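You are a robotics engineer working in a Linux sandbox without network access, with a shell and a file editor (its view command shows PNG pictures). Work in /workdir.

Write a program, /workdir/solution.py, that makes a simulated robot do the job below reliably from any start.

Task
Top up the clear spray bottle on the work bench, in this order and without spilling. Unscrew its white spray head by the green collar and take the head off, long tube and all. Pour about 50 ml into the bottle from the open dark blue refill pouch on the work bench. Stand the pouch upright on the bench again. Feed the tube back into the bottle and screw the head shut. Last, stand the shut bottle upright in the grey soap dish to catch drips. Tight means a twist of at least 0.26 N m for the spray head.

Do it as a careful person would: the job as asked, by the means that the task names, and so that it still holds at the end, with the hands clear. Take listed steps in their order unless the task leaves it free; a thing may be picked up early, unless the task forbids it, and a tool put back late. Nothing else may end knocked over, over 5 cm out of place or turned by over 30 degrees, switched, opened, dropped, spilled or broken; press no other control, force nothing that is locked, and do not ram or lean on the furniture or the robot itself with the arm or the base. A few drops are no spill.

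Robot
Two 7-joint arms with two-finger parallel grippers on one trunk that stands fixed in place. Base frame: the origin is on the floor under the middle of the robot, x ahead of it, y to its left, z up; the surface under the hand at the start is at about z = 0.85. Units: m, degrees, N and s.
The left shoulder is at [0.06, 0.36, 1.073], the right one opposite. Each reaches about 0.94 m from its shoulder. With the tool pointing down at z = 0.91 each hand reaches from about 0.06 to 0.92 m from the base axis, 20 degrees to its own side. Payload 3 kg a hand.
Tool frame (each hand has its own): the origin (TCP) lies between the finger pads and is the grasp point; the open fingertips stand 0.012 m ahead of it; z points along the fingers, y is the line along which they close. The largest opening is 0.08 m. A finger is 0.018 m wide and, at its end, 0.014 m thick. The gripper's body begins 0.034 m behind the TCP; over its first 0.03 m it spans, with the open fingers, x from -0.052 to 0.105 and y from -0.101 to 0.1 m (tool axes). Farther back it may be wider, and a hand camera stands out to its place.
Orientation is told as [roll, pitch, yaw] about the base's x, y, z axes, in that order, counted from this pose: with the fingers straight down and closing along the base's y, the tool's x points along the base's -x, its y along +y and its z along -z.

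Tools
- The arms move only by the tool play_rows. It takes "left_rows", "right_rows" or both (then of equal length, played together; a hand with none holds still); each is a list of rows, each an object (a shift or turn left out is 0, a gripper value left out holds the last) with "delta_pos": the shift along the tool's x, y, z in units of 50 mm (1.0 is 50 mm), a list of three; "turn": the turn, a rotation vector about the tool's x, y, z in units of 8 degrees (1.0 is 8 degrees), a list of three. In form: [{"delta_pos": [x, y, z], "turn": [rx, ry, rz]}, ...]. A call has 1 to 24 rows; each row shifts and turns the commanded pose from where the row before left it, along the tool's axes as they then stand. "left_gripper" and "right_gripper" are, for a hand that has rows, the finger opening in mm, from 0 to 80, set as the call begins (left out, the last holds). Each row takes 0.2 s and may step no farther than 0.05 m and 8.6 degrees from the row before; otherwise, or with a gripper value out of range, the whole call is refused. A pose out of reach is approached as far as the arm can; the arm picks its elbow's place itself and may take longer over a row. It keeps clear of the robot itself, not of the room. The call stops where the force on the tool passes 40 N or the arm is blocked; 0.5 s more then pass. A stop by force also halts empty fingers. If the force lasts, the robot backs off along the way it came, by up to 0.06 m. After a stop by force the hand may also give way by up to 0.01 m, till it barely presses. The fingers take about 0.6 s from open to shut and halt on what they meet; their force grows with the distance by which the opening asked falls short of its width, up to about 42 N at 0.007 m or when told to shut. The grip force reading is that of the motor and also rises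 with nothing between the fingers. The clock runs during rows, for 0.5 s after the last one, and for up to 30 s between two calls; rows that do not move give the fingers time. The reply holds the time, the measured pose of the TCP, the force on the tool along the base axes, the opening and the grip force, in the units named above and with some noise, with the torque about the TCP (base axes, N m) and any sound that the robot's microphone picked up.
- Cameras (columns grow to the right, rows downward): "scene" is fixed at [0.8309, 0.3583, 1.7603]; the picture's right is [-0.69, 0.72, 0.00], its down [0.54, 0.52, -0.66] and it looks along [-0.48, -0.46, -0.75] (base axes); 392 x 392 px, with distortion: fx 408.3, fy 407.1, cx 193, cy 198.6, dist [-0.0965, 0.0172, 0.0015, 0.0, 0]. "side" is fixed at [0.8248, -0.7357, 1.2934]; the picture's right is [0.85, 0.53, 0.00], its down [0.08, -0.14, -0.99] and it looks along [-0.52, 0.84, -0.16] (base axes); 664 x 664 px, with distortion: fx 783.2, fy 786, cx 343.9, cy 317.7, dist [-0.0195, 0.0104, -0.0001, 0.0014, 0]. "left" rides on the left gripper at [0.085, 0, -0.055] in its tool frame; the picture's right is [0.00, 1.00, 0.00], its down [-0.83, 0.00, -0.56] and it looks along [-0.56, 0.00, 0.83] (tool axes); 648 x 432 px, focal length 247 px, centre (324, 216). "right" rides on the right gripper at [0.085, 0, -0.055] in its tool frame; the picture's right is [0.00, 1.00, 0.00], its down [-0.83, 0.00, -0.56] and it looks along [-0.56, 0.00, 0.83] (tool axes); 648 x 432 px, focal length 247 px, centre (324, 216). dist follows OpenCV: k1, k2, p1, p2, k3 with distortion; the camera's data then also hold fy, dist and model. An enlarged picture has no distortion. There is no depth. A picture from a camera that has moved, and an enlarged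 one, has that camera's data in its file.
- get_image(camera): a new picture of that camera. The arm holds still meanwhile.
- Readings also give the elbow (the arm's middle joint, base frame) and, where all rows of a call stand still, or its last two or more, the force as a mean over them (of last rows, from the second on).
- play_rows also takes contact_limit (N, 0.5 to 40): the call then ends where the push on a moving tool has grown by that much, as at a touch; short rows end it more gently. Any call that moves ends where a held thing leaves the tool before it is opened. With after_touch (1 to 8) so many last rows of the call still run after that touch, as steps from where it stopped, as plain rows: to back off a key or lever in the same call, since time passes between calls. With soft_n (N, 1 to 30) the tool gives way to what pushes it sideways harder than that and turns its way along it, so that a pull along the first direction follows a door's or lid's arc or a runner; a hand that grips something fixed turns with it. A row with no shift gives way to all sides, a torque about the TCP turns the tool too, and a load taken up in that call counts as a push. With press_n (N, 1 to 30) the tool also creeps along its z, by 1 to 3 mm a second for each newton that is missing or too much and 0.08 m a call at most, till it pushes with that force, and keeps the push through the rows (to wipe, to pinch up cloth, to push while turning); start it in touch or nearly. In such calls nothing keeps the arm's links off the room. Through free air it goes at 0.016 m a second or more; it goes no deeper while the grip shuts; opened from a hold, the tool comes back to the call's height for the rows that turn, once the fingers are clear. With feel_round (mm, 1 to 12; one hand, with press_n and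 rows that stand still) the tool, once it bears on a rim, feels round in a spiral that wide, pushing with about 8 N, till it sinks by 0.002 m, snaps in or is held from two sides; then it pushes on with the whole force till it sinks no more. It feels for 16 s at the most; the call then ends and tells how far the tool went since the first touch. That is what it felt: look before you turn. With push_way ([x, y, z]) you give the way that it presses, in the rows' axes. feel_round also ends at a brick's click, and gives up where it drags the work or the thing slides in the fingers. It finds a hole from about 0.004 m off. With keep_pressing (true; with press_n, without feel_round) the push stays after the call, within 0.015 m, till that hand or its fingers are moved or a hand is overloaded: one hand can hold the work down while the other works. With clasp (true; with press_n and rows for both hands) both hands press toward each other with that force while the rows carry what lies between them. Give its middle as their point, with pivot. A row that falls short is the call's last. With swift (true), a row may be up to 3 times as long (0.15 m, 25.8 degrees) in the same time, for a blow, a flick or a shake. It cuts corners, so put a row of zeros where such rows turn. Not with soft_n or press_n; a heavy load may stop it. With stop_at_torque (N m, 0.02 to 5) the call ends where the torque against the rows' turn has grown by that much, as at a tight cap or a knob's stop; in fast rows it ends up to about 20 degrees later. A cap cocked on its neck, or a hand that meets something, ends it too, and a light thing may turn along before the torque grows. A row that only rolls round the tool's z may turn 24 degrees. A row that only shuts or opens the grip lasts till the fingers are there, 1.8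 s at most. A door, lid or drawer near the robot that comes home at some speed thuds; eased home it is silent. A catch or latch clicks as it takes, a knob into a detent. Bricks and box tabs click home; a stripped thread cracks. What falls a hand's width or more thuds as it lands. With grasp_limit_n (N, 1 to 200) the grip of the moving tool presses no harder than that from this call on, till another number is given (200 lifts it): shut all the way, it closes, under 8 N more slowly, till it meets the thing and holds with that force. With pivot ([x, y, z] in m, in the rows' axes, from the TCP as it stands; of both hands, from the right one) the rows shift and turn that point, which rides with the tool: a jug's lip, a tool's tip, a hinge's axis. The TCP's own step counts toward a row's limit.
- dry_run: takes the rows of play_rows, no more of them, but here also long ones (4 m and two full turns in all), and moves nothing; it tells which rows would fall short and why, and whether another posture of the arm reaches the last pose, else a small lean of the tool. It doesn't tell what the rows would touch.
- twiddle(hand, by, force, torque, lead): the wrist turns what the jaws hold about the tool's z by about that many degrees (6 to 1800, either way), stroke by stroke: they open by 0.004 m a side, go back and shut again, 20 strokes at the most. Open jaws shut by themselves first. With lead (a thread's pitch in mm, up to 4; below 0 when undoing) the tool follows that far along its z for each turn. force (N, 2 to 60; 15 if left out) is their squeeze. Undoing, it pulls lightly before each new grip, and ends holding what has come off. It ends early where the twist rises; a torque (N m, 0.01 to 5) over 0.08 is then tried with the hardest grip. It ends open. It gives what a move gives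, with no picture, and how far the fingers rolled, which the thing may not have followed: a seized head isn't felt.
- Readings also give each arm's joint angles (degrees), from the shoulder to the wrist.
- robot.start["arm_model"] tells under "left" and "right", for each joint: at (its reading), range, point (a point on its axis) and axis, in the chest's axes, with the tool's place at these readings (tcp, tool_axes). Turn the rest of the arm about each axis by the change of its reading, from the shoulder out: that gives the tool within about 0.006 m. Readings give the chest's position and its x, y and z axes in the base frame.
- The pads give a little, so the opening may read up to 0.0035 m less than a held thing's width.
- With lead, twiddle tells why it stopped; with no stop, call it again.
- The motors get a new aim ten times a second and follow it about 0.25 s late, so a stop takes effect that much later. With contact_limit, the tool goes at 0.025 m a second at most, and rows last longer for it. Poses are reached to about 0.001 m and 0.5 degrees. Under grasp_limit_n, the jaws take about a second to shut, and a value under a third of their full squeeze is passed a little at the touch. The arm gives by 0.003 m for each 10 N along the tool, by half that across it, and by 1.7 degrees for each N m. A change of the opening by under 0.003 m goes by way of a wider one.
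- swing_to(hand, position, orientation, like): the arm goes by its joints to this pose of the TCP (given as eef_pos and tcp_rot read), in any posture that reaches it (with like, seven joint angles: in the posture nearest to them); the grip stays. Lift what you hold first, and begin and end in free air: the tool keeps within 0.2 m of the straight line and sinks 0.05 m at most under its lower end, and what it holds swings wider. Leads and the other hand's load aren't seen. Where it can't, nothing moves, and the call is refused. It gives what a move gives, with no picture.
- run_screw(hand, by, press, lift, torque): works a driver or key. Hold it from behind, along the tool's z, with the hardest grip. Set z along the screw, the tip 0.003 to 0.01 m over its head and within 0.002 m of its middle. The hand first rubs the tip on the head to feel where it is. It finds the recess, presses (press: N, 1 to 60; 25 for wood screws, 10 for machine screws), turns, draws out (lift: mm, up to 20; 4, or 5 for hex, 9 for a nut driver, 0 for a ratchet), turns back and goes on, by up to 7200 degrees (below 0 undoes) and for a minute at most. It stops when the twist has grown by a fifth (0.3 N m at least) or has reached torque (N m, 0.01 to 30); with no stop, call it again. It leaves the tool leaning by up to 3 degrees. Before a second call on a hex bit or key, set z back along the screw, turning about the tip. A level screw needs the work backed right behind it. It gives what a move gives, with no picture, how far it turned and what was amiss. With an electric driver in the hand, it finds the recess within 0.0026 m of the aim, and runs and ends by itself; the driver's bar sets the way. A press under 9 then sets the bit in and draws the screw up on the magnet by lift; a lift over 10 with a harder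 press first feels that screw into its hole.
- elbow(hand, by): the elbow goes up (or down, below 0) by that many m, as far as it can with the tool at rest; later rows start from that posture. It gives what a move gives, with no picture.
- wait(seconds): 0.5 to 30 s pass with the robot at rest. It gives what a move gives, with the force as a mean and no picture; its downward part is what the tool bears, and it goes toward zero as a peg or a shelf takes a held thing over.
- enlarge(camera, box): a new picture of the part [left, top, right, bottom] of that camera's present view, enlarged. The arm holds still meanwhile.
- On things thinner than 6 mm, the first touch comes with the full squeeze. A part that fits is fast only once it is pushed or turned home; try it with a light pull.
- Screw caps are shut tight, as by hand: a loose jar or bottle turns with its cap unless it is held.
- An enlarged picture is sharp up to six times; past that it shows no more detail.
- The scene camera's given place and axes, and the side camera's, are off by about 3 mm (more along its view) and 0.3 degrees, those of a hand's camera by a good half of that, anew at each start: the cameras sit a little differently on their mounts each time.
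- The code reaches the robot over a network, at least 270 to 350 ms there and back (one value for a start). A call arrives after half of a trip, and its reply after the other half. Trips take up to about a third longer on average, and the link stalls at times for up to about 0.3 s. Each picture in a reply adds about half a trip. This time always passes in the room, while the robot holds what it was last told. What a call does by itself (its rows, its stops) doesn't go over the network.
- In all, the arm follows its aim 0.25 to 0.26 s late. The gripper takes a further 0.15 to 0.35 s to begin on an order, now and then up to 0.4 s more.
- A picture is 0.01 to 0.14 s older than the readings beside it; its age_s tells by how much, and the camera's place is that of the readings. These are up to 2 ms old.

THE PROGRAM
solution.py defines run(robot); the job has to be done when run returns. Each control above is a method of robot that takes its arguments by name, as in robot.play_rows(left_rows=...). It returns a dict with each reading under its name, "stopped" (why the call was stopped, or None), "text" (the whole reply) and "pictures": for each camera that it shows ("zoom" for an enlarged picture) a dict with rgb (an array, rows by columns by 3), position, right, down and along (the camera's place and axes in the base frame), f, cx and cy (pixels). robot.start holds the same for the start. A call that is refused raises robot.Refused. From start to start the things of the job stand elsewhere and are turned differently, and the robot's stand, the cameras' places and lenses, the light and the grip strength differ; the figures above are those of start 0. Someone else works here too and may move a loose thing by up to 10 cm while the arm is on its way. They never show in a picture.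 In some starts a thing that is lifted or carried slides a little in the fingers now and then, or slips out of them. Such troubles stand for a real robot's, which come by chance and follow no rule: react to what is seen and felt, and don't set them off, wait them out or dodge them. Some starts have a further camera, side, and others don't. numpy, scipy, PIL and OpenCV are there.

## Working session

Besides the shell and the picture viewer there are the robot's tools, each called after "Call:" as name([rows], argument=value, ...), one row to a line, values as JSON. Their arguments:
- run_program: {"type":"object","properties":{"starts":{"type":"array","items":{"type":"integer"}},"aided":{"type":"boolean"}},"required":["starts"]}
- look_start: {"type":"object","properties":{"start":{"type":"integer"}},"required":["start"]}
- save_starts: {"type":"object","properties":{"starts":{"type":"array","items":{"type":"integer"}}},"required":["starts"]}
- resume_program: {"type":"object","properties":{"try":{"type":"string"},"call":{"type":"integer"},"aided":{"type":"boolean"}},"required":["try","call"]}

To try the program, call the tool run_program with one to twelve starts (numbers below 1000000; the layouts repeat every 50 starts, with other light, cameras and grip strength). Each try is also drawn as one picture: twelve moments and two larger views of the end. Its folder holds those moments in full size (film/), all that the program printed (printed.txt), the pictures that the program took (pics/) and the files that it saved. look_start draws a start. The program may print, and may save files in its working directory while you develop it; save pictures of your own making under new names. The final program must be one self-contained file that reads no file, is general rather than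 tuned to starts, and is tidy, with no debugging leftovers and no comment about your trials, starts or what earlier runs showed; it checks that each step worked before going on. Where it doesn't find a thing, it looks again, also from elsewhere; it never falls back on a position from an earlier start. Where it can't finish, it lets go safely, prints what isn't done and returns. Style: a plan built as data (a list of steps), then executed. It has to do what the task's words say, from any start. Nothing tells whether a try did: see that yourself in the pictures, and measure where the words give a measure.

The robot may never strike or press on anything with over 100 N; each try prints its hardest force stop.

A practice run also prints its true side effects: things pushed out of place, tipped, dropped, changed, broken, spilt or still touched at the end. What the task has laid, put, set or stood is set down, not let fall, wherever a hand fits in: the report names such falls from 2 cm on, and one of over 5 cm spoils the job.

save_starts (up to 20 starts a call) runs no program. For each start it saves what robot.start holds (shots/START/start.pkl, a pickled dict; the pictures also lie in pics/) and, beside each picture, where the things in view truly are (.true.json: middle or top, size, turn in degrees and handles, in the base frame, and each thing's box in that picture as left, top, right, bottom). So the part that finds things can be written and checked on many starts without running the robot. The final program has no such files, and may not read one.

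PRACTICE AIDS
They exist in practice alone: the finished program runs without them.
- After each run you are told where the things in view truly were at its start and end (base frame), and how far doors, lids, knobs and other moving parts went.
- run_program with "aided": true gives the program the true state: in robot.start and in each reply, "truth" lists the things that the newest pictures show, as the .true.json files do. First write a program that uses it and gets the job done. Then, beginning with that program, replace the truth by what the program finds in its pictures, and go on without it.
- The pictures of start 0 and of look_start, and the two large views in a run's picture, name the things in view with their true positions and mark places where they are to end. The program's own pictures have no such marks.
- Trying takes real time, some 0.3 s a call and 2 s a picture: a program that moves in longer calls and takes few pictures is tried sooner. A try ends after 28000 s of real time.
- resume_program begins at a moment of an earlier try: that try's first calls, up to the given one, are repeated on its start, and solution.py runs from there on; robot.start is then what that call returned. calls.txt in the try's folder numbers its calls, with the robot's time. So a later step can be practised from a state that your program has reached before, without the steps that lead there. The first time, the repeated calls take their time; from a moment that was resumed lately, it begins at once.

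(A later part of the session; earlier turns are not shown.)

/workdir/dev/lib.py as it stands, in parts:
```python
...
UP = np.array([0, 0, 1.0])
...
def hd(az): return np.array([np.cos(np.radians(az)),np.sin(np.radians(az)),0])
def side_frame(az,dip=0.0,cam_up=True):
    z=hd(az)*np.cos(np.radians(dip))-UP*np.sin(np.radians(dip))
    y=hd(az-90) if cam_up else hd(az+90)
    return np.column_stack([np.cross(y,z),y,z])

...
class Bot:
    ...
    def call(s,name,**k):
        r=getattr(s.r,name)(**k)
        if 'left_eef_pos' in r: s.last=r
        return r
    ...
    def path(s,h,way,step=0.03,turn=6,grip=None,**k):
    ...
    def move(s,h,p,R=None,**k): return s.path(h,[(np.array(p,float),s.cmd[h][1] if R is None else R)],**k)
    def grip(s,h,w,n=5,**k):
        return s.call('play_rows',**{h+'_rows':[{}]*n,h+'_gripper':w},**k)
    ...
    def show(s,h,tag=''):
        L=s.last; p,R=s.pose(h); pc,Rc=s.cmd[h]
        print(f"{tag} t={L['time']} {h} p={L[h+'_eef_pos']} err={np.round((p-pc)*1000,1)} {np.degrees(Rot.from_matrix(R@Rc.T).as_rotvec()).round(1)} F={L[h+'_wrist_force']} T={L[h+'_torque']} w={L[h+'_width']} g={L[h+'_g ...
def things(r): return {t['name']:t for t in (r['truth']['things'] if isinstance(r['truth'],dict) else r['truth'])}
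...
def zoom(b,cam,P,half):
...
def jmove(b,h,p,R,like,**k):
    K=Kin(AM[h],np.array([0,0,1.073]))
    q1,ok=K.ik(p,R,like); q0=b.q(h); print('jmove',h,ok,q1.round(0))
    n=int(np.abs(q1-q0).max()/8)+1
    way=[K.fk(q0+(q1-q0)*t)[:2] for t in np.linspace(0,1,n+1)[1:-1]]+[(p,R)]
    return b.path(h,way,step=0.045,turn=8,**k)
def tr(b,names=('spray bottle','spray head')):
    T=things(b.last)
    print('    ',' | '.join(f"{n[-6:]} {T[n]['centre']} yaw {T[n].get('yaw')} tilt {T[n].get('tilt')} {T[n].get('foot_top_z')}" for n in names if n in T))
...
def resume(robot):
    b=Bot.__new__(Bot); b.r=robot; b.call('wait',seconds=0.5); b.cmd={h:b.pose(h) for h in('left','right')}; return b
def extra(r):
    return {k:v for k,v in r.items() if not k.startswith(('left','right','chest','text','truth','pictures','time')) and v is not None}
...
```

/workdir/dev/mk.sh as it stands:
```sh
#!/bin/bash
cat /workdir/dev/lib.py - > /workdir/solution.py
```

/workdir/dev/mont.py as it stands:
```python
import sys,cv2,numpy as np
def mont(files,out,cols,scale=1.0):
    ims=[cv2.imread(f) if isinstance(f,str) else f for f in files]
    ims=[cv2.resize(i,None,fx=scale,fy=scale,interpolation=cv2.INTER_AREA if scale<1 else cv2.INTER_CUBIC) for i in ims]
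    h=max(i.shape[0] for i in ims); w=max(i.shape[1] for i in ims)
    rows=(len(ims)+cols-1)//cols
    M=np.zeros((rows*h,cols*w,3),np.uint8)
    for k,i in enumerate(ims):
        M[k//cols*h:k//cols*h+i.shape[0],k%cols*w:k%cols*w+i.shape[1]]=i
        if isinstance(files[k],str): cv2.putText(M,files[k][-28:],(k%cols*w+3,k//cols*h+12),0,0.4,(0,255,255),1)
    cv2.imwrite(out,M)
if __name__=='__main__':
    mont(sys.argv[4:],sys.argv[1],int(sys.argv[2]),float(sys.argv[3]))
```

Call:
run_program(starts=[34], aided=true)

```text
start 34: the program ran to its end; ended at 191 s after 94 calls; force stops 0; side effects: spray bench is still touched; spray bench/cap is still touched; picture: runs/009_start34/film.png
truly, at the start (base frame, m): spray bottle middle [0.43, 0.159, 0.969], turned -90.0 degrees; open refill pouch middle [0.465, -0.258, 0.975], turned 2.0 degrees; bench top top [0.585, -0.02, 0.85], turned -90.0 degrees; soap dish middle [0.641, 0.149, 0.862], turned -177.0 degrees; spray head middle [0.43, 0.158, 0.999], turned -90.0 degrees; spray nozzle middle [0.43, 0.111, 1.12], turned to 90.0 degrees (shut 0.0, open 90.0); trigger middle [0.43, 0.125, 1.088], turned to -0.0 degrees (shut 0.0, open 19.0); clay mask jar middle [0.87, -0.19, 1.367], turned -80.0 degrees; lid middle [0.87, -0.19, 1.39], turned -80.0 degrees; mouthwash bottle middle [0.87, -0.06, 1.448], turned -89.0 degrees; shower gel bottle middle [0.87, 0.06, 1.43], turned -98.0 degrees; measuring jug middle [0.64, -0.211, 0.922], turned -120.0 degrees
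truly, at the end (base frame, m): spray bottle middle [0.482, 0.052, 0.969], turned -124.0 degrees; open refill pouch middle [0.42, -0.389, 0.975], turned 75.0 degrees; bench top top [0.585, -0.02, 0.85], turned -90.0 degrees; soap dish middle [0.641, 0.149, 0.862], turned -177.0 degrees; spray head middle [0.479, 0.053, 1.249], turned -25.0 degrees; trigger middle [0.508, 0.04, 1.338], turned to -0.0 degrees (shut 0.0, open 19.0); spray nozzle middle [0.521, 0.034, 1.37], turned to 90.0 degrees (shut 0.0, open 90.0); vial cap middle [0.77, 0.109, 0.904], turned -90.0 degrees; oil vial middle [0.77, 0.109, 0.879], turned -90.0 degrees; measuring jug middle [0.679, -0.213, 0.922], turned -110.0 degrees; scouring sponge middle [0.56, 0.35, 0.865]; plastic tumbler middle [0.82, -0.071, 0.896], turned -90.0 degrees; shower gel bottle middle [0.87, 0.06, 1.43], turned -98.0 degrees; mouthwash bottle middle [0.87, -0.06, 1.448], turned -89.0 degrees; funnel middle [0.75, 0.329, 0.912], turned -90.0 degrees; junior shampoo bottle middle [0.87, 0.17, 1.439], turned -80.0 degrees
truly, parts that move: spray nozzle turns from 0 (shut) to 90 (open) degrees: 90 at the start, 90 to 90 on the way, 90 at the end; trigger turns from 0 (shut) to 19 (open) degrees: -0 at the start, -0 to -0 on the way, -0 at the end
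=[13.0, -4.0, 3.0, 144.0, 105.0, 78.0, 38.0]
     bottle [0.481, 0.054, 0.971] yaw -118.0 tilt 0 [0.852, 1.09] | y head [0.481, 0.054, 1.005] yaw -46.0 tilt 0 [0.867, 1.143]
445 t=173.8 left p=[0.4796, 0.0495, 1.0837] err=[-0.4 -0.5  0.7] [-0.2 -0.2 -0. ] F=[2.6, -1.7, -2.2] T=[-0.19, -0.19, -0.05] w=0.032 g=51.3 q=[14.0, -7.0, 5.0, 147.0, 114.0, 73.0, 36.0]
     bottle [0.48, 0.053, 0.969] yaw -119.0 tilt 1 [0.85, 1.088] | y head [0.48, 0.053, 1.004] yaw -39.0 tilt 1 [0.866, 1.141]
{}
pull [3.79, -2.77, -8.42] [-3.56, 2.91, 7.27]
 t=176.5 left p=[0.4795, 0.0506, 1.0851] err=[-0.5  0.6 -1.9] [ 0.  -0.4 -0. ] F=[3.5, -3.1, -8.6] T=[-0.13, -0.4, -0.04] w=0.032 g=51.3 q=[14.0, -7.0, 5.0, 147.0, 113.0, 72.0, 36.0]
     bottle [0.48, 0.055, 0.971] yaw -119.0 tilt 1 [0.851, 1.09] | y head [0.48, 0.055, 1.005] yaw -39.0 tilt 1 [0.867, 1.143]
454 t=178.8 left p=[0.4802, 0.0496, 1.0838] err=[ 0.2 -0.4  0.8] [-0.1 -0.5  0.1] F=[2.9, -1.1, -4.5] T=[-0.14, -0.3, -0.02] w=0.032 g=51.0 q=[16.0, -10.0, 6.0, 150.0, 122.0, 67.0, 33.0]
     bottle [0.481, 0.054, 0.969] yaw -121.0 tilt 1 [0.85, 1.089] | y head [0.481, 0.054, 1.004] yaw -32.0 tilt 1 [0.866, 1.142]
{}
pull [4.93, -1.94, -8.03] [-4.78, 1.77, 7.02]
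 t=181.4 left p=[0.4802, 0.0498, 1.0851] err=[ 0.2 -0.2 -1.9] [ 0.  -0.6  0.2] F=[4.6, -1.6, -8.4] T=[-0.09, -0.4, -0.01] w=0.032 g=51.9 q=[16.0, -10.0, 6.0, 150.0, 122.0, 67.0, 33.0]
     bottle [0.481, 0.054, 0.971] yaw -121.0 tilt 1 [0.851, 1.09] | y head [0.481, 0.054, 1.005] yaw -32.0 tilt 1 [0.867, 1.143]
463 t=183.8 left p=[0.4802, 0.0502, 1.0848] err=[0.2 0.2 1.7] [-0.  -0.   0.2] F=[3.0, -1.8, 1.0] T=[-0.03, -0.03, 0.01] w=0.032 g=51.6 q=[17.0, -12.0, 8.0, 152.0, 132.0, 62.0, 30.0]
     bottle [0.481, 0.053, 0.969] yaw -123.0 tilt 1 [0.85, 1.089] | y head [0.479, 0.054, 1.005] yaw -24.0 tilt 0 [0.867, 1.142]
{}
pull [2.6, -0.72, -0.63] [-2.3, 1.26, 3.56]
 t=186.3 left p=[0.4801, 0.0496, 1.0877] err=[ 0.1 -0.4  0.6] [0.1 0.2 0.2] F=[2.3, -1.4, 0.1] T=[0.0, -0.01, -0.03] w=0.032 g=51.5 q=[17.0, -13.0, 8.0, 152.0, 132.0, 61.0, 31.0]
     bottle [0.481, 0.053, 0.969] yaw -123.0 tilt 1 [0.85, 1.089] | y head [0.479, 0.054, 1.008] yaw -25.0 tilt 0 [0.87, 1.145]
 t=190.6 left p=[0.4798, 0.0495, 1.3294] err=[-0.2 -0.5  0.4] [-0.1 -0.1  0.1] F=[-0.6, -0.2, 0.4] T=[0.0, 0.0, 0.02] w=0.032 g=51.5 q=[19.0, -31.0, 8.0, 136.0, 112.0, 43.0, 67.0]
     bottle [0.482, 0.052, 0.969] yaw -124.0 tilt 0 [0.85, 1.088] | y head [0.479, 0.053, 1.249] yaw -25.0 tilt 0 [1.111, 1.387]
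```

```bash
cd /workdir; sed -e 's/ q=.*//' -e 's/ p=[^]]*]//' runs/009_start34/printed.txt | head -36
```

```text
      pouch [0.42, -0.389, 0.975] yaw 75.0 tilt 0 [0.85, 1.101]
jmove left True [ -2. -18. -11. 138.  76. 107.  58.]
 t=33.0 left err=[ 0.1  0.4 -0.5] [-0.1 -0.  -0. ] F=[1.2, -0.5, -1.2] T=[0.02, 0.03, -0.05] w=0.0321 g=52.1
     bottle [0.48, 0.049, 0.97] yaw -90.0 tilt 0 [0.851, 1.089] | y head [0.48, 0.049, 1.0] yaw -90.0 tilt 0 [0.862, 1.137]
jmove right True [  6. -17.  12. 136. 102.  76.  60.]
 t=49.7 right err=[ 0.4 -0.2  0.7] [ 0.  -0.   0.2] F=[-0.6, -0.7, 0.2] T=[0.02, 0.01, 0.0] w=0.0496 g=29.9
     bottle [0.48, 0.049, 0.97] yaw -90.0 tilt 0 [0.851, 1.089] | y head [0.48, 0.049, 1.0] yaw -90.0 tilt 0 [0.862, 1.138]
 t=57.5 left err=[-0.4  0.6 -0.3] [ 0.3 -0.1  0.2] F=[-0.8, 0.6, 0.9] T=[0.01, -0.02, 0.01] w=0.0321 g=51.8
     bottle [0.48, 0.05, 0.97] yaw -90.0 tilt 1 [0.85, 1.089] | y head [0.48, 0.049, 1.0] yaw -90.0 tilt 1 [0.862, 1.138]
90 t=61.4 left err=[-0.9  0.8 -0.2] [-0.3  0.1 -0.1] F=[-2.6, 0.5, -4.4] T=[-0.13, 0.02, 0.02] w=0.0321 g=52.0
     bottle [0.48, 0.051, 0.97] yaw -110.0 tilt 0 [0.85, 1.089] | y head [0.48, 0.05, 1.001] yaw -20.0 tilt 1 [0.863, 1.139]
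{}
 t=77.9 left err=[ 0.2 -0.8  1.4] [-0.  -0.2  0.2] F=[-0.5, -0.4, 0.5] T=[0.0, 0.01, 0.03] w=0.0496 g=30.1
     bottle [0.48, 0.05, 0.969] yaw -70.0 tilt 0 [0.85, 1.088] | y head [0.48, 0.05, 1.0] yaw 20.0 tilt 0 [0.862, 1.137]
 t=87.7 right err=[-0.2  0.  -0.6] [ 0.  -0.   0.2] F=[-0.4, -0.7, 0.2] T=[0.01, -0.01, -0.03] w=0.0319 g=51.6
     bottle [0.48, 0.05, 0.969] yaw -70.0 tilt 0 [0.85, 1.088] | y head [0.48, 0.05, 1.0] yaw 20.0 tilt 0 [0.862, 1.138]
200 t=91.6 right err=[-0.6  0.  -0.4] [0.2 0.  0.1] F=[-1.8, 1.8, -1.5] T=[0.0, 0.0, -0.02] w=0.032 g=52.3
     bottle [0.479, 0.051, 0.969] yaw -110.0 tilt 0 [0.85, 1.089] | y head [0.48, 0.051, 1.001] yaw 89.0 tilt 0 [0.863, 1.139]
{}
 t=103.7 right err=[ 0.2  1.4 -0.1] [-0.2  0.   0.4] F=[-1.1, 1.1, -0.1] T=[0.0, 0.02, 0.0] w=0.0323 g=51.7
     bottle [0.479, 0.051, 0.969] yaw -90.0 tilt 0 [0.85, 1.088] | y head [0.479, 0.051, 1.001] yaw 109.0 tilt 0 [0.863, 1.139]
290 t=107.7 right err=[-0.4  0.2  0. ] [ 0.3 -0.1  0.3] F=[-1.6, 2.0, -5.6] T=[0.34, -0.01, 0.0] w=0.0323 g=52.0
     bottle [0.48, 0.05, 0.969] yaw -110.0 tilt 1 [0.85, 1.089] | y head [0.479, 0.05, 1.002] yaw 179.0 tilt 0 [0.864, 1.14]
{}
 t=125.5 right err=[ 0.2 -0.8  1.7] [ 0.1 -0.1  0.1] F=[0.6, 0.6, 0.8] T=[-0.01, -0.04, 0.0] w=0.0493 g=30.6
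     bottle [0.479, 0.052, 0.969] yaw -70.0 tilt 0 [0.85, 1.088] | y head [0.479, 0.052, 1.002] yaw -143.0 tilt 0 [0.864, 1.139]
 t=135.8 left err=[-1.3  0.6  0.7] [-0.   0.1 -0.2] F=[-0.3, 0.5, -0.6] T=[-0.02, 0.01, -0.04] w=0.0322 g=51.4
     bottle [0.48, 0.052, 0.969] yaw -70.0 tilt 0 [0.85, 1.088] | y head [0.479, 0.052, 1.002] yaw -143.0 tilt 0 [0.864, 1.14]
400 t=139.7 left err=[-0.7  1.8  0.8] [-0.  -0.4  0.3] F=[5.7, 1.1, 1.3] T=[-0.07, -0.4, -0.05] w=0.0322 g=51.3
     bottle [0.479, 0.053, 0.969] yaw -109.0 tilt 0 [0.85, 1.088] | y head [0.479, 0.053, 1.003] yaw -72.0 tilt 0 [0.865, 1.141]
{}
 t=149.0 left err=[-1.5 -0.9  0.5] [-0.1  0.2  0. ] F=[-0.1, -0.6, -0.9] T=[-0.04, -0.02, -0.01] w=0.0322 g=52.0
     bottle [0.481, 0.053, 0.969] yaw -110.0 tilt 0 [0.85, 1.088] | y head [0.481, 0.053, 1.003] yaw -74.0 tilt 0 [0.865, 1.141]
pull [0.79, -0.26, -10.21] [-0.6, 0.05, 9.16]
 t=151.6 left err=[-1.4 -0.8 -0.9] [ 0.1 -0.  -0. ] F=[0.4, -0.7, -9.9] T=[-0.02, -0.03, -0.01] w=0.032 g=51.6
     bottle [0.481, 0.054, 0.971] yaw -110.0 tilt 0 [0.852, 1.091] | y head [0.481, 0.053, 1.005] yaw -74.0 tilt 0 [0.868, 1.143]
```

```bash
cd /workdir; dev/mk.sh <<'E'
def run(robot):
    b=resume(robot); PN=['open refill pouch']
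    W=np.array([0.48,0.05,0.85]); Q=np.array([0.42,-0.389,0.85]); az=75
    col=lambda X,a,back=0,dz=0:(X+UP*(0.229+dz)-hd(a)*back,side_frame(a))
    body=lambda X,a,back=0:(X+UP*0.11-hd(a)*(back+0.018),side_frame(a))
    for h,f,a0,a1,dz in(('left',col,-66,-30,0.0),('right',body,56,20,None)):
        way=[(col(W,x,0,dz) if dz is not None else body(W,x)) for x in np.linspace(a0,a1,10)]
        rows=[]; p,R=b.cmd[h]
        for p1,R1 in way:
            rows.append({'delta_pos':(R.T@(p1-p)/0.05).tolist(),'turn':(np.degrees(Rot.from_matrix(R.T@R1).as_rotvec())/8).tolist()}); p,R=p1,R1
        r=robot.dry_run(**{h+'_rows':rows}); print(r['text'][:900],list(r.keys()))
    b.path('right',[body(W,a) for a in np.linspace(56,80,6)]); b.grip('right',80); b.move('right',*body(W,80,0.06)); tr(b)
    W=np.r_[things(b.last)['spray bottle']['centre'][:2],0.85]
    b.move('right',b.cmd['right'][0]+UP*0.25)
    G=Q-hd(az)*0.034+UP*0.10
    b.move('right',G-hd(az)*0.06+UP*0.26,side_frame(az))
    b.move('right',G-hd(az)*0.06); b.move('right',G,step=0.01)
    b.grip('right',0,6,grasp_limit_n=30); b.show('right'); tr(b,PN)
    b.move('left',W+[0.17,0.10,0.479],side_frame(-125)); b.move('left',W+[0.17,0.10,0.30]); b.call('get_image',camera='left')
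    lip=np.array([0.133,0,0.097])
    def pose(t,dz=0.0,du=-0.004):
        R=side_frame(90,t); return W+UP*(0.238+0.008+dz)+hd(90)*du-R@lip,R
    b.move('right',G+UP*0.05,step=0.01)
    b.path('right',[pose(10,0.04,-0.10),pose(40,0.03,-0.04),pose(60,0.02,-0.01)],step=0.02,turn=4)
    for t in range(62,86,2):
        b.move('right',*pose(t,max(0,(70-t)*0.001)),turn=0.5,step=0.003)
        F=[b.call('wait',seconds=0.6)['right_mean force'][2] for i in range(6)]
        print(t,np.round(np.mean(F),2),F,extra(b.last),end=''); tr(b,PN)
        zoom(b,'left',W+UP*0.24,0.03); zoom(b,'left',W+UP*0.03,0.06)
        if np.mean(F)>-0.6: break
    b.move('right',*pose(60,0.01),turn=2); b.call('wait',seconds=2);zoom(b,'left',W+UP*0.03,0.06)
    print(things(b.last)['spray bottle'])
E
```

```text
(no output)
```

Call:
resume_program(try="009_start34", call=94, aided=true)

```text
start 34: the program ran to its end; ended at 375 s after 128 calls; force stops 0; side effects: pouch bench tipped; spray bench/cap is still touched; pouch bench is still touched; picture: runs/010_start34/film.png
truly, at the start (base frame, m): spray bottle middle [0.43, 0.159, 0.969], turned -90.0 degrees; open refill pouch middle [0.465, -0.258, 0.975], turned 2.0 degrees; bench top top [0.585, -0.02, 0.85], turned -90.0 degrees; soap dish middle [0.641, 0.149, 0.862], turned -177.0 degrees; spray head middle [0.43, 0.158, 0.999], turned -90.0 degrees; spray nozzle middle [0.43, 0.111, 1.12], turned to 90.0 degrees (shut 0.0, open 90.0); trigger middle [0.43, 0.125, 1.088], turned to -0.0 degrees (shut 0.0, open 19.0); clay mask jar middle [0.87, -0.19, 1.367], turned -80.0 degrees; lid middle [0.87, -0.19, 1.39], turned -80.0 degrees; mouthwash bottle middle [0.87, -0.06, 1.448], turned -89.0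 degrees; shower gel bottle middle [0.87, 0.06, 1.43], turned -98.0 degrees; measuring jug middle [0.64, -0.211, 0.922], turned -120.0 degrees
truly, at the end (base frame, m): spray bottle middle [0.481, 0.053, 0.969], turned -100.0 degrees; open refill pouch middle [0.481, -0.076, 1.114], turned 90.0 degrees; bench top top [0.585, -0.02, 0.85], turned -90.0 degrees; soap dish middle [0.641, 0.149, 0.862], turned -177.0 degrees; spray head middle [0.622, 0.144, 1.243], turned -74.0 degrees; trigger middle [0.63, 0.111, 1.332], turned to -0.0 degrees (shut 0.0, open 19.0); spray nozzle middle [0.634, 0.097, 1.363], turned to 90.0 degrees (shut 0.0, open 90.0); junior shampoo bottle middle [0.87, 0.17, 1.439], turned -80.0 degrees; shower gel bottle middle [0.87, 0.06, 1.43], turned -98.0 degrees; measuring jug middle [0.679, -0.213, 0.922], turned -110.0 degrees; soda crystals tub middle [0.87, 0.33, 1.405], turned -89.0 degrees; junior shampoo bottle flip lid middle [0.87, 0.17, 1.542], turned to -0.0 degrees (shut 0.0, open 150.0); mouthwash bottle middle [0.87, -0.06, 1.448], turned -89.0 degrees; plastic tumbler middle [0.82, -0.071, 0.896], turned -90.0 degrees; clay mask jar middle [0.87, -0.19, 1.367], turned -80.0 degrees; lid middle [0.87, -0.19, 1.39], turned -80.0 degrees
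truly, parts that move: spray nozzle turns from 0 (shut) to 90 (open) degrees: 90 at the start, 90 to 90 on the way, 90 at the end; trigger turns from 0 (shut) to 19 (open) degrees: -0 at the start, -0 to -0 on the way, -0 at the end; junior shampoo bottle flip lid turns from 0 (shut) to 150 (open) degrees: -0 at the start, -0 to -0 on the way, -0 at the end
 up to 24 N': '', 'hardest press of base, trunk or arm so far': '46 N', 'stops so far': 2}      pouch [0.481, -0.074, 1.116] yaw 90.0 tilt 64 [1.004, 1.228]
68 -1.26 [-1.07, -1.15, -1.66, -1.29, -1.29, -1.11] {'the left wrist leant on something, up to 24 N': '', 'hardest press of base, trunk or arm so far': '46 N', 'stops so far': 2}      pouch [0.481, -0.073, 1.118] yaw 90.0 tilt 66 [1.009, 1.227]
70 -1.42 [-1.34, -1.32, -1.51, -1.37, -1.65, -1.34] {'the left wrist leant on something, up to 24 N': '', 'hardest press of base, trunk or arm so far': '46 N', 'stops so far': 2}      pouch [0.481, -0.073, 1.121] yaw 89.0 tilt 67 [1.014, 1.229]
72 -1.34 [-1.29, -1.66, -1.28, -1.39, -1.22, -1.2] {'the left wrist leant on something, up to 25 N': '', 'hardest press of base, trunk or arm so far': '46 N', 'stops so far': 2}      pouch [0.481, -0.071, 1.126] yaw 90.0 tilt 68 [1.021, 1.232]
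74 -1.29 [-1.29, -1.37, -1.22, -1.39, -1.26, -1.22] {'the left wrist leant on something, up to 24 N': '', 'hardest press of base, trunk or arm so far': '46 N', 'stops so far': 2}      pouch [0.481, -0.07, 1.131] yaw 90.0 tilt 70 [1.028, 1.234]
76 -1.48 [-1.63, -1.3, -1.51, -1.38, -1.62, -1.46] {'the left wrist leant on something, up to 24 N': '', 'hardest press of base, trunk or arm so far': '46 N', 'stops so far': 2}      pouch [0.482, -0.068, 1.135] yaw 90.0 tilt 71 [1.034, 1.236]
78 -1.32 [-1.15, -1.41, -1.53, -1.22, -1.34, -1.25] {'the left wrist leant on something, up to 24 N': '', 'hardest press of base, trunk or arm so far': '46 N', 'stops so far': 2}      pouch [0.481, -0.068, 1.14] yaw 90.0 tilt 71 [1.041, 1.24]
80 -1.33 [-1.07, -1.43, -1.38, -1.22, -1.52, -1.35] {'the left wrist leant on something, up to 24 N': '', 'hardest press of base, trunk or arm so far': '46 N', 'stops so far': 2}      pouch [0.481, -0.066, 1.145] yaw 90.0 tilt 73 [1.048, 1.242]
82 -1.44 [-1.58, -1.33, -1.46, -1.3, -1.41, -1.59] {'the left wrist leant on something, up to 24 N': '', 'hardest press of base, trunk or arm so far': '46 N', 'stops so far': 2}      pouch [0.481, -0.063, 1.148] yaw 89.0 tilt 74 [1.054, 1.243]
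84 -1.39 [-1.42, -1.48, -1.26, -1.27, -1.52, -1.38] {'the left wrist leant on something, up to 25 N': '', 'hardest press of base, trunk or arm so far': '46 N', 'stops so far': 2}      pouch [0.481, -0.061, 1.153] yaw 89.0 tilt 76 [1.061, 1.246]
{'name': 'spray bottle', 'centre': [0.481, 0.053, 0.969], 'size': [0.095, 0.053, 0.238], 'yaw': -100.0, 'tilt': 0, 'foot_top_z': [0.85, 1.088]}
```

```bash
cd /workdir; head -c 1800 runs/010_start34/printed.txt; ls runs/010_start34/pics/*.png | wc -l;  python3 dev/mont.py tmp/m.png 5 0.55 $(ls runs/010_start34/pics/*left.png | tail -1) $(ls runs/010_start34/pics/*zoom.png | tail -19)
```

```text
left hand would fall short: row 7, 8, 9, 10 (row 7: joint 5 at its end (1 is at the shoulder); short by 0.0 m and 4.0 degrees; no clear posture reaches the last pose from here; it does with the tool turned by [0.0, 0.0, 15.0] degrees about the base axes) ['stopped', 'text', 'left hand would fall short', 'truth', 'pictures']
every row is in reach ['stopped', 'text', 'every row is in reach', 'truth', 'pictures']
     bottle [0.481, 0.053, 0.969] yaw -100.0 tilt 0 [0.85, 1.088] | y head [0.478, 0.053, 1.249] yaw -25.0 tilt 0 [1.111, 1.387]
 t=215.0 right p=[0.4116, -0.4217, 0.9497] err=[ 0.4  0.1 -0.3] [-0.  -0.3  0.1] F=[0.1, -0.3, -0.4] T=[0.03, 0.03, -0.01] w=0.0351 g=28.5 q=[9.0, 22.0, -52.0, 144.0, 70.0, 114.0, 13.0]
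      pouch [0.42, -0.389, 0.975] yaw 75.0 tilt 0 [0.85, 1.101]
STOP stopped in row 10 (left hand): the arm was blocked (hand on something 
STOP stopped in row 2 (left hand): the arm was blocked; the commanded pose 
62 -1.28 [-1.34, -1.29, -1.15, -1.45, -1.31, -1.17] {'the left wrist leant on something, up to 24 N': '', 'hardest press of base, trunk or arm so far': '46 N', 'stops so far': 2}      pouch [0.482, -0.075, 1.11] yaw 90.0 tilt 61 [0.995, 1.226]
64 -1.36 [-1.22, -1.08, -1.53, -1.43, -1.61, -1.31] {'the left wrist leant on something, up to 24 N': '', 'hardest press of base, trunk or arm so far': '46 N', 'stops so far': 2}      pouch [0.482, -0.075, 1.113] yaw 90.0 tilt 63 [1.0, 1.227]
66 -1.4 [-1.5, -1.38, -1.26, -1.48, -1.41, -1.38] {'the left wrist leant on something, up to 24 N': '', 'hardest press of base, trunk or arm so far': '46 N', 'stops so far': 2}      pouch [0.481, -0.074, 1.116] yaw 90.0 tilt 64 [1.004, 1.228]
68 -1.26 [-1.07, -1.15, -1.66, -1.29, -1.29, -1.11] {'the left wrist leant on something, up to 24 N': '', 'hardest press of b27
```

View /workdir/tmp/m.png

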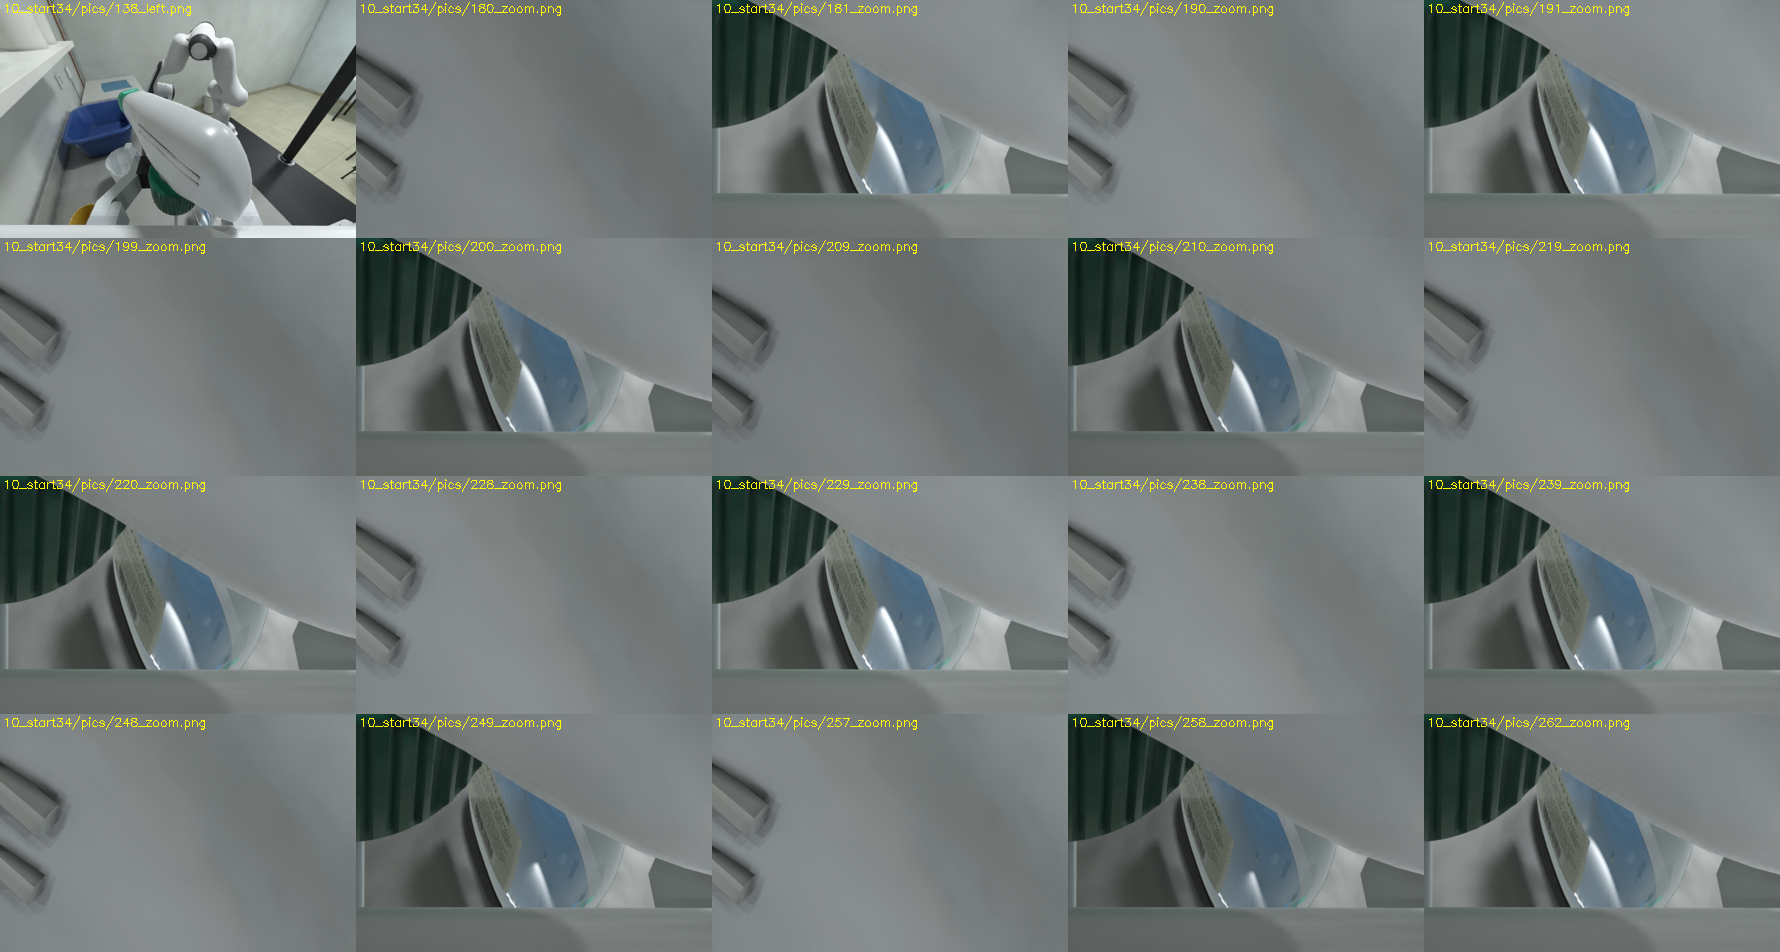

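```bash
cd /workdir; dev/mk.sh <<'E'
def run(robot):
    b=Bot(robot); T=things(robot.start); PN=['open refill pouch']
    Q=np.r_[T[PN[0]]['centre'][:2],0.85]; az=T[PN[0]]['yaw']
    jmove(b,'right',Q-hd(az)*0.11+UP*0.36,side_frame(az),like=[-20,0,0,140,80,90,30])
    def rel():
        t=things(b.last)[PN[0]]; p,R=b.pose('right')
        print('   t',b.last['time'],(R.T@(np.array(t['centre'])-p)*1000).round(1),t['tilt'],t['yaw'],b.last['right_width'],b.last.get('right_mean force'))
        return t
    for u,v,f in((-0.034,0.10,30),(-0.034,0.10,12),(-0.034,0.17,30),(-0.045,0.232,200),(-0.034,0.06,30)):
        t=things(b.last)[PN[0]]; Q=np.r_[t['centre'][:2],0.85]; az=t['yaw']
        if t['tilt']>5: break
        G=Q+hd(az)*u+UP*v; print(u,v,f)
        b.move('right',G-hd(az)*0.06,side_frame(az),grip=80); b.move('right',G,step=0.01)
        b.grip('right',0,6,grasp_limit_n=f); rel()
        b.move('right',G+UP*0.02,step=0.01)
        b.call('wait',seconds=30); rel()
        b.move('right',G+UP*0.12,step=0.02)
        b.move('right',G+UP*0.15,side_frame(az,60),turn=4); rel()
        for i in range(3):
            b.call('wait',seconds=20); t=rel()
        d=60-t['tilt']
        b.move('right',G+UP*0.12,side_frame(az,d),turn=4)
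        b.move('right',G+UP*0.02,step=0.02)
        b.move('right',G-UP*0.02,step=0.002,contact_limit=2.5)
        b.grip('right',80); b.move('right',G-hd(az)*0.06,side_frame(az))
E
```

```text
(no output)
```

Call:
run_program(starts=[30], aided=true)

```text
start 30: the program ran to its end; ended at 608 s after 76 calls; force stops 0; side effects: none; picture: runs/011_start30/film.png
truly, at the start (base frame, m): spray bottle middle [0.436, 0.05, 0.969], turned -90.0 degrees; open refill pouch middle [0.417, -0.322, 0.975], turned 80.0 degrees; bench top top [0.635, -0.07, 0.85], turned -90.0 degrees; soap dish middle [0.662, 0.011, 0.862], turned 171.0 degrees; spray head middle [0.436, 0.05, 0.999], turned -90.0 degrees; spray nozzle middle [0.436, 0.002, 1.12], turned to 90.0 degrees (shut 0.0, open 90.0); trigger middle [0.436, 0.017, 1.088], turned to -0.0 degrees (shut 0.0, open 19.0); clay mask jar middle [0.92, -0.24, 1.367], turned -80.0 degrees; lid middle [0.92, -0.24, 1.39], turned -80.0 degrees; mouthwash bottle middle [0.92, -0.11, 1.448], turned -89.0 degrees; measuring jug middle [0.647, -0.32, 0.922], turned -120.0 degrees
truly, at the end (base frame, m): spray bottle middle [0.436, 0.05, 0.969], turned -90.0 degrees; open refill pouch middle [0.413, -0.34, 0.975], turned 80.0 degrees; bench top top [0.635, -0.07, 0.85], turned -90.0 degrees; soap dish middle [0.662, 0.011, 0.862], turned 171.0 degrees; bottle brush middle [0.531, -0.65, 0.882], turned -88.0 degrees; right bench drawer middle [0.471, -0.597, 0.712], slid to 0.0 (shut 0.0, open 0.34); measuring jug middle [0.647, -0.32, 0.922], turned -120.0 degrees; spray head middle [0.436, 0.05, 0.999], turned -90.0 degrees; spray nozzle middle [0.436, 0.002, 1.12], turned to 90.0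 degrees (shut 0.0, open 90.0); trigger middle [0.436, 0.017, 1.088], turned to -0.0 degrees (shut 0.0, open 19.0); washing up bowl middle [0.756, -0.65, 0.925], turned -90.0 degrees; middle bench drawer middle [0.471, -0.07, 0.712], slid to 0.0 (shut 0.0, open 0.34)
truly, parts that move: spray nozzle turns from 0 (shut) to 90 (open) degrees: 90 at the start, 90 to 90 on the way, 90 at the end; trigger turns from 0 (shut) to 19 (open) degrees: -0 at the start, -0 to -0 on the way, -0 at the end; right bench drawer slides from 0 (shut) to 340 (open) mm: 0 at the start, 0 to 0 on the way, 0 at the end; middle bench drawer slides from 0 (shut) to 340 (open) mm: 0 at the start, 0 to 0 on the way, 0 at the end
jmove right True [-32. -18. -14. 140.  66. 117.  53.]
-0.034 0.1 30
   t 13.5 [25.5  0.2 33.3] 0 81.0 0.0357 [0.05, 0.08, 0.17]
   t 45.6 [24.8 -0.6 35. ] 2 81.0 0.0352 [-0.01, 0.02, -1.37]
   t 51.3 [25.2  0.2 34.5] 62 81.0 0.0352 None
   t 72.2 [26.3  0.1 33.7] 61 81.0 0.0352 [-0.01, 0.0, -1.38]
   t 93.0 [26.3  0.1 33.7] 60 81.0 0.0352 [-0.03, -0.01, -1.32]
   t 114.0 [26.8  0.1 32.9] 59 81.0 0.0352 [0.04, -0.01, -1.36]
STOP stopped in row 12 (right hand): the force on the tool changed by as mu
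-0.034 0.1 12
   t 134.9 [24.7  0.2 34.4] 0 82.0 0.0375 [-0.09, 0.11, 0.09]
   t 167.2 [17.3  0.  43.9] 16 82.0 0.0375 [0.01, -0.02, -1.39]
   t 172.9 [27.8  0.1 28.3] 49 82.0 0.0373 None
   t 193.8 [28.5  0.  28.8] 49 82.0 0.0373 [-0.02, 0.04, -1.32]
   t 214.7 [28.4  0.1 28.7] 49 82.0 0.0373 [-0.01, 0.0, -1.36]
   t 235.6 [28.5  0.  28.8] 49 82.0 0.0373 [-0.02, -0.02, -1.32]
STOP stopped in row 2 (right hand): the force on the tool changed by as muc
-0.034 0.17 30
   t 253.6 [-43.    0.   33.3] 0 81.0 0.0214 [-0.1, -0.08, 0.05]
   t 285.7 [-44.    0.6  33.5] 1 81.0 0.0219 [0.02, 0.0, -1.36]
   t 291.5 [-40.8   0.1  37.5] 53 81.0 0.0219 None
   t 312.4 [-38.2   0.5  40.2] 48 81.0 0.0215 [0.02, 0.01, -1.37]
   t 333.3 [-38.6   0.5  41.1] 48 81.0 0.0215 [-0.06, 0.01, -1.43]
   t 354.2 [-38.7   0.5  41.1] 48 81.0 0.0215 [0.01, 0.0, -1.37]
STOP stopped in row 8 (right hand): the force on the tool changed by as muc
-0.045 0.232 200
   t 372.9 [-105.8    0.3   46.3] 0 81.0 0.0019 [0.19, -0.04, -0.02]
   t 405.0 [-105.9    0.7   45.5] 0 81.0 0.0019 [0.0, -0.03, -1.35]
   t 410.8 [-106.8    0.    45.3] 60 80.0 0.0019 None
   t 431.7 [-1.06e+02  1.00e-01  4.67e+01] 60 81.0 0.0019 [-0.08, -0.05, -1.36]
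   t 452.5 [-1.06e+02  1.00e-01  4.67e+01] 60 81.0 0.0019 [0.03, 0.03, -1.36]
   t 473.4 [-1.051e+02 -1.000e-01  4.720e+01] 59 81.0 0.0019 [0.02, -0.07, -1.38]
STOP stopped in row 12 (right hand): the force on the tool changed by as mu
-0.034 0.06 30
   t 494.3 [65.3 -0.5 33.3] 0 81.0 0.0413 [0.11, 0.03, -0.03]
   t 526.5 [64.7 -0.5 34. ] 0 81.0 0.0413 [0.07, 0.02, -1.37]
   t 532.2 [64.4  0.3 33.2] 61 80.0 0.0413 None
   t 553.0 [65.1  0.1 33.6] 61 80.0 0.0413 [-0.02, -0.04, -1.38]
   t 573.9 [64.6  0.1 34.4] 61 80.0 0.0413 [-0.01, 0.01, -1.36]
   t 594.8 [64.6  0.1 34.4] 61 80.0 0.0413 [0.03, 0.01, -1.37]
STOP stopped in row 12 (right hand): the force on the tool changed by as mu
```

```bash
cd /workdir; dev/mk.sh <<'E'
def run(robot):
    b=resume(robot); PN=['open refill pouch']
    W=np.array([0.48,0.05,0.85]); Q=np.array([0.42,-0.389,0.85]); az=75
    body=lambda X,a,back=0:(X+UP*0.11-hd(a)*(back+0.018),side_frame(a))
    b.path('right',[body(W,a) for a in np.linspace(56,90,7)]); b.grip('right',80); b.move('right',*body(W,90,0.06))
    W=np.r_[things(b.last)['spray bottle']['centre'][:2],0.85]; print(W)
    b.move('right',b.cmd['right'][0]+UP*0.25)
    G=Q-hd(az)*0.043+UP*0.232
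    b.move('right',G-hd(az)*0.06+UP*0.13,side_frame(az),grip=30)
    b.move('right',G-hd(az)*0.06); b.call('get_image',camera='right'); b.move('right',G,step=0.01)
    b.grip('right',0,6,grasp_limit_n=200)
    b.move('left',W+[-0.035,0.25,0.479],side_frame(-125)); b.move('left',W+[-0.035,0.25,0.28]); b.call('get_image',camera='left')
    lip=np.array([0.001,0,0.106])
    def pose(t,dz=0.0,du=-0.004):
        R=side_frame(80,t); return W+UP*(0.238+0.010+dz)+hd(80)*du-R@lip,R
    b.move('right',G+UP*0.04,step=0.01)
    b.path('right',[pose(10,0.04,-0.10),pose(40,0.03,-0.04),pose(60,0.02,-0.01)],step=0.02,turn=4)
    b.call('get_image',camera='right')
    for t in range(70,100,2):
        b.move('right',*pose(t),turn=0.5,step=0.003)
        F=[b.call('wait',seconds=0.6)['right_mean force'][2] for i in range(4)]
        T=things(b.last)[PN[0]]
        print(t,b.last['time'],np.round(np.mean(F),2),extra(b.last),T['tilt'],T['centre'])
        zoom(b,'right',W+UP*0.24,0.025); zoom(b,'left',W+UP*0.22,0.05); zoom(b,'left',W+UP*0.03,0.06)
        if np.mean(F)>-0.9: break
    b.move('right',*pose(65,0.005),turn=2); b.call('wait',seconds=2);zoom(b,'left',W+UP*0.03,0.06)
    print(np.mean([b.call('wait',seconds=1)['right_mean force'][2] for i in range(25)]))
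E
```

```text
(no output)
```

Call:
resume_program(try="009_start34", call=94, aided=true)

```text
start 34: the program ran to its end; ended at 395 s after 141 calls; force stops 0; side effects: pouch bench tipped; spray bench/cap is still touched; pouch bench is still touched; picture: runs/012_start34/film.png
truly, at the start (base frame, m): spray bottle middle [0.43, 0.159, 0.969], turned -90.0 degrees; open refill pouch middle [0.465, -0.258, 0.975], turned 2.0 degrees; bench top top [0.585, -0.02, 0.85], turned -90.0 degrees; soap dish middle [0.641, 0.149, 0.862], turned -177.0 degrees; spray head middle [0.43, 0.158, 0.999], turned -90.0 degrees; spray nozzle middle [0.43, 0.111, 1.12], turned to 90.0 degrees (shut 0.0, open 90.0); trigger middle [0.43, 0.125, 1.088], turned to -0.0 degrees (shut 0.0, open 19.0); clay mask jar middle [0.87, -0.19, 1.367], turned -80.0 degrees; lid middle [0.87, -0.19, 1.39], turned -80.0 degrees; mouthwash bottle middle [0.87, -0.06, 1.448], turned -89.0 degrees; shower gel bottle middle [0.87, 0.06, 1.43], turned -98.0 degrees; measuring jug middle [0.64, -0.211, 0.922], turned -120.0 degrees
truly, at the end (base frame, m): spray bottle middle [0.481, 0.054, 0.969], turned -90.0 degrees; open refill pouch middle [0.46, -0.068, 1.11], turned 80.0 degrees; bench top top [0.585, -0.02, 0.85], turned -90.0 degrees; soap dish middle [0.641, 0.149, 0.862], turned -177.0 degrees; spray head middle [0.448, 0.309, 1.051], turned -83.0 degrees; trigger middle [0.452, 0.276, 1.14], turned to -0.0 degrees (shut 0.0, open 19.0); spray nozzle middle [0.453, 0.262, 1.172], turned to 90.0 degrees (shut 0.0, open 90.0); scouring sponge middle [0.56, 0.35, 0.865]; funnel middle [0.75, 0.329, 0.912], turned -90.0 degrees; measuring jug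 middle [0.679, -0.213, 0.922], turned -110.0 degrees; bar of soap middle [0.71, 0.51, 0.865], turned -75.0 degrees; vial cap middle [0.77, 0.109, 0.904], turned -90.0 degrees
truly, parts that move: spray nozzle turns from 0 (shut) to 90 (open) degrees: 90 at the start, 90 to 90 on the way, 90 at the end; trigger turns from 0 (shut) to 19 (open) degrees: -0 at the start, -0 to -0 on the way, -0 at the end
[0.481 0.054 0.85 ]
70 238.8 -1.27 {} 70 [0.46, -0.069, 1.119]
72 248.0 -1.36 {} 72 [0.46, -0.069, 1.123]
74 257.1 -1.46 {} 73 [0.459, -0.068, 1.127]
76 266.3 -1.49 {} 75 [0.459, -0.066, 1.132]
78 275.4 -1.42 {} 77 [0.461, -0.065, 1.136]
80 284.5 -1.4 {} 79 [0.461, -0.063, 1.14]
82 293.6 -1.39 {} 81 [0.461, -0.062, 1.143]
84 302.7 -1.27 {} 82 [0.462, -0.06, 1.146]
86 311.9 -1.27 {} 84 [0.462, -0.058, 1.149]
88 321.0 -1.16 {} 86 [0.462, -0.056, 1.153]
90 330.1 -1.01 {} 88 [0.462, -0.054, 1.156]
92 339.2 -0.62 {} 90 [0.462, -0.051, 1.159]
-0.5792
```

```bash
cd /workdir; D=runs/012_start34; tail -1 $D/calls.txt; python3 dev/mont.py tmp/m.png 3 0.7 $(ls $D/pics/*left.png | tail -1) $(ls $D/pics/*right.png | tail -2) $(ls $D/pics/*zoom.png | tail -13 | head -12)
```

```text
235 394.4 s wait
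```

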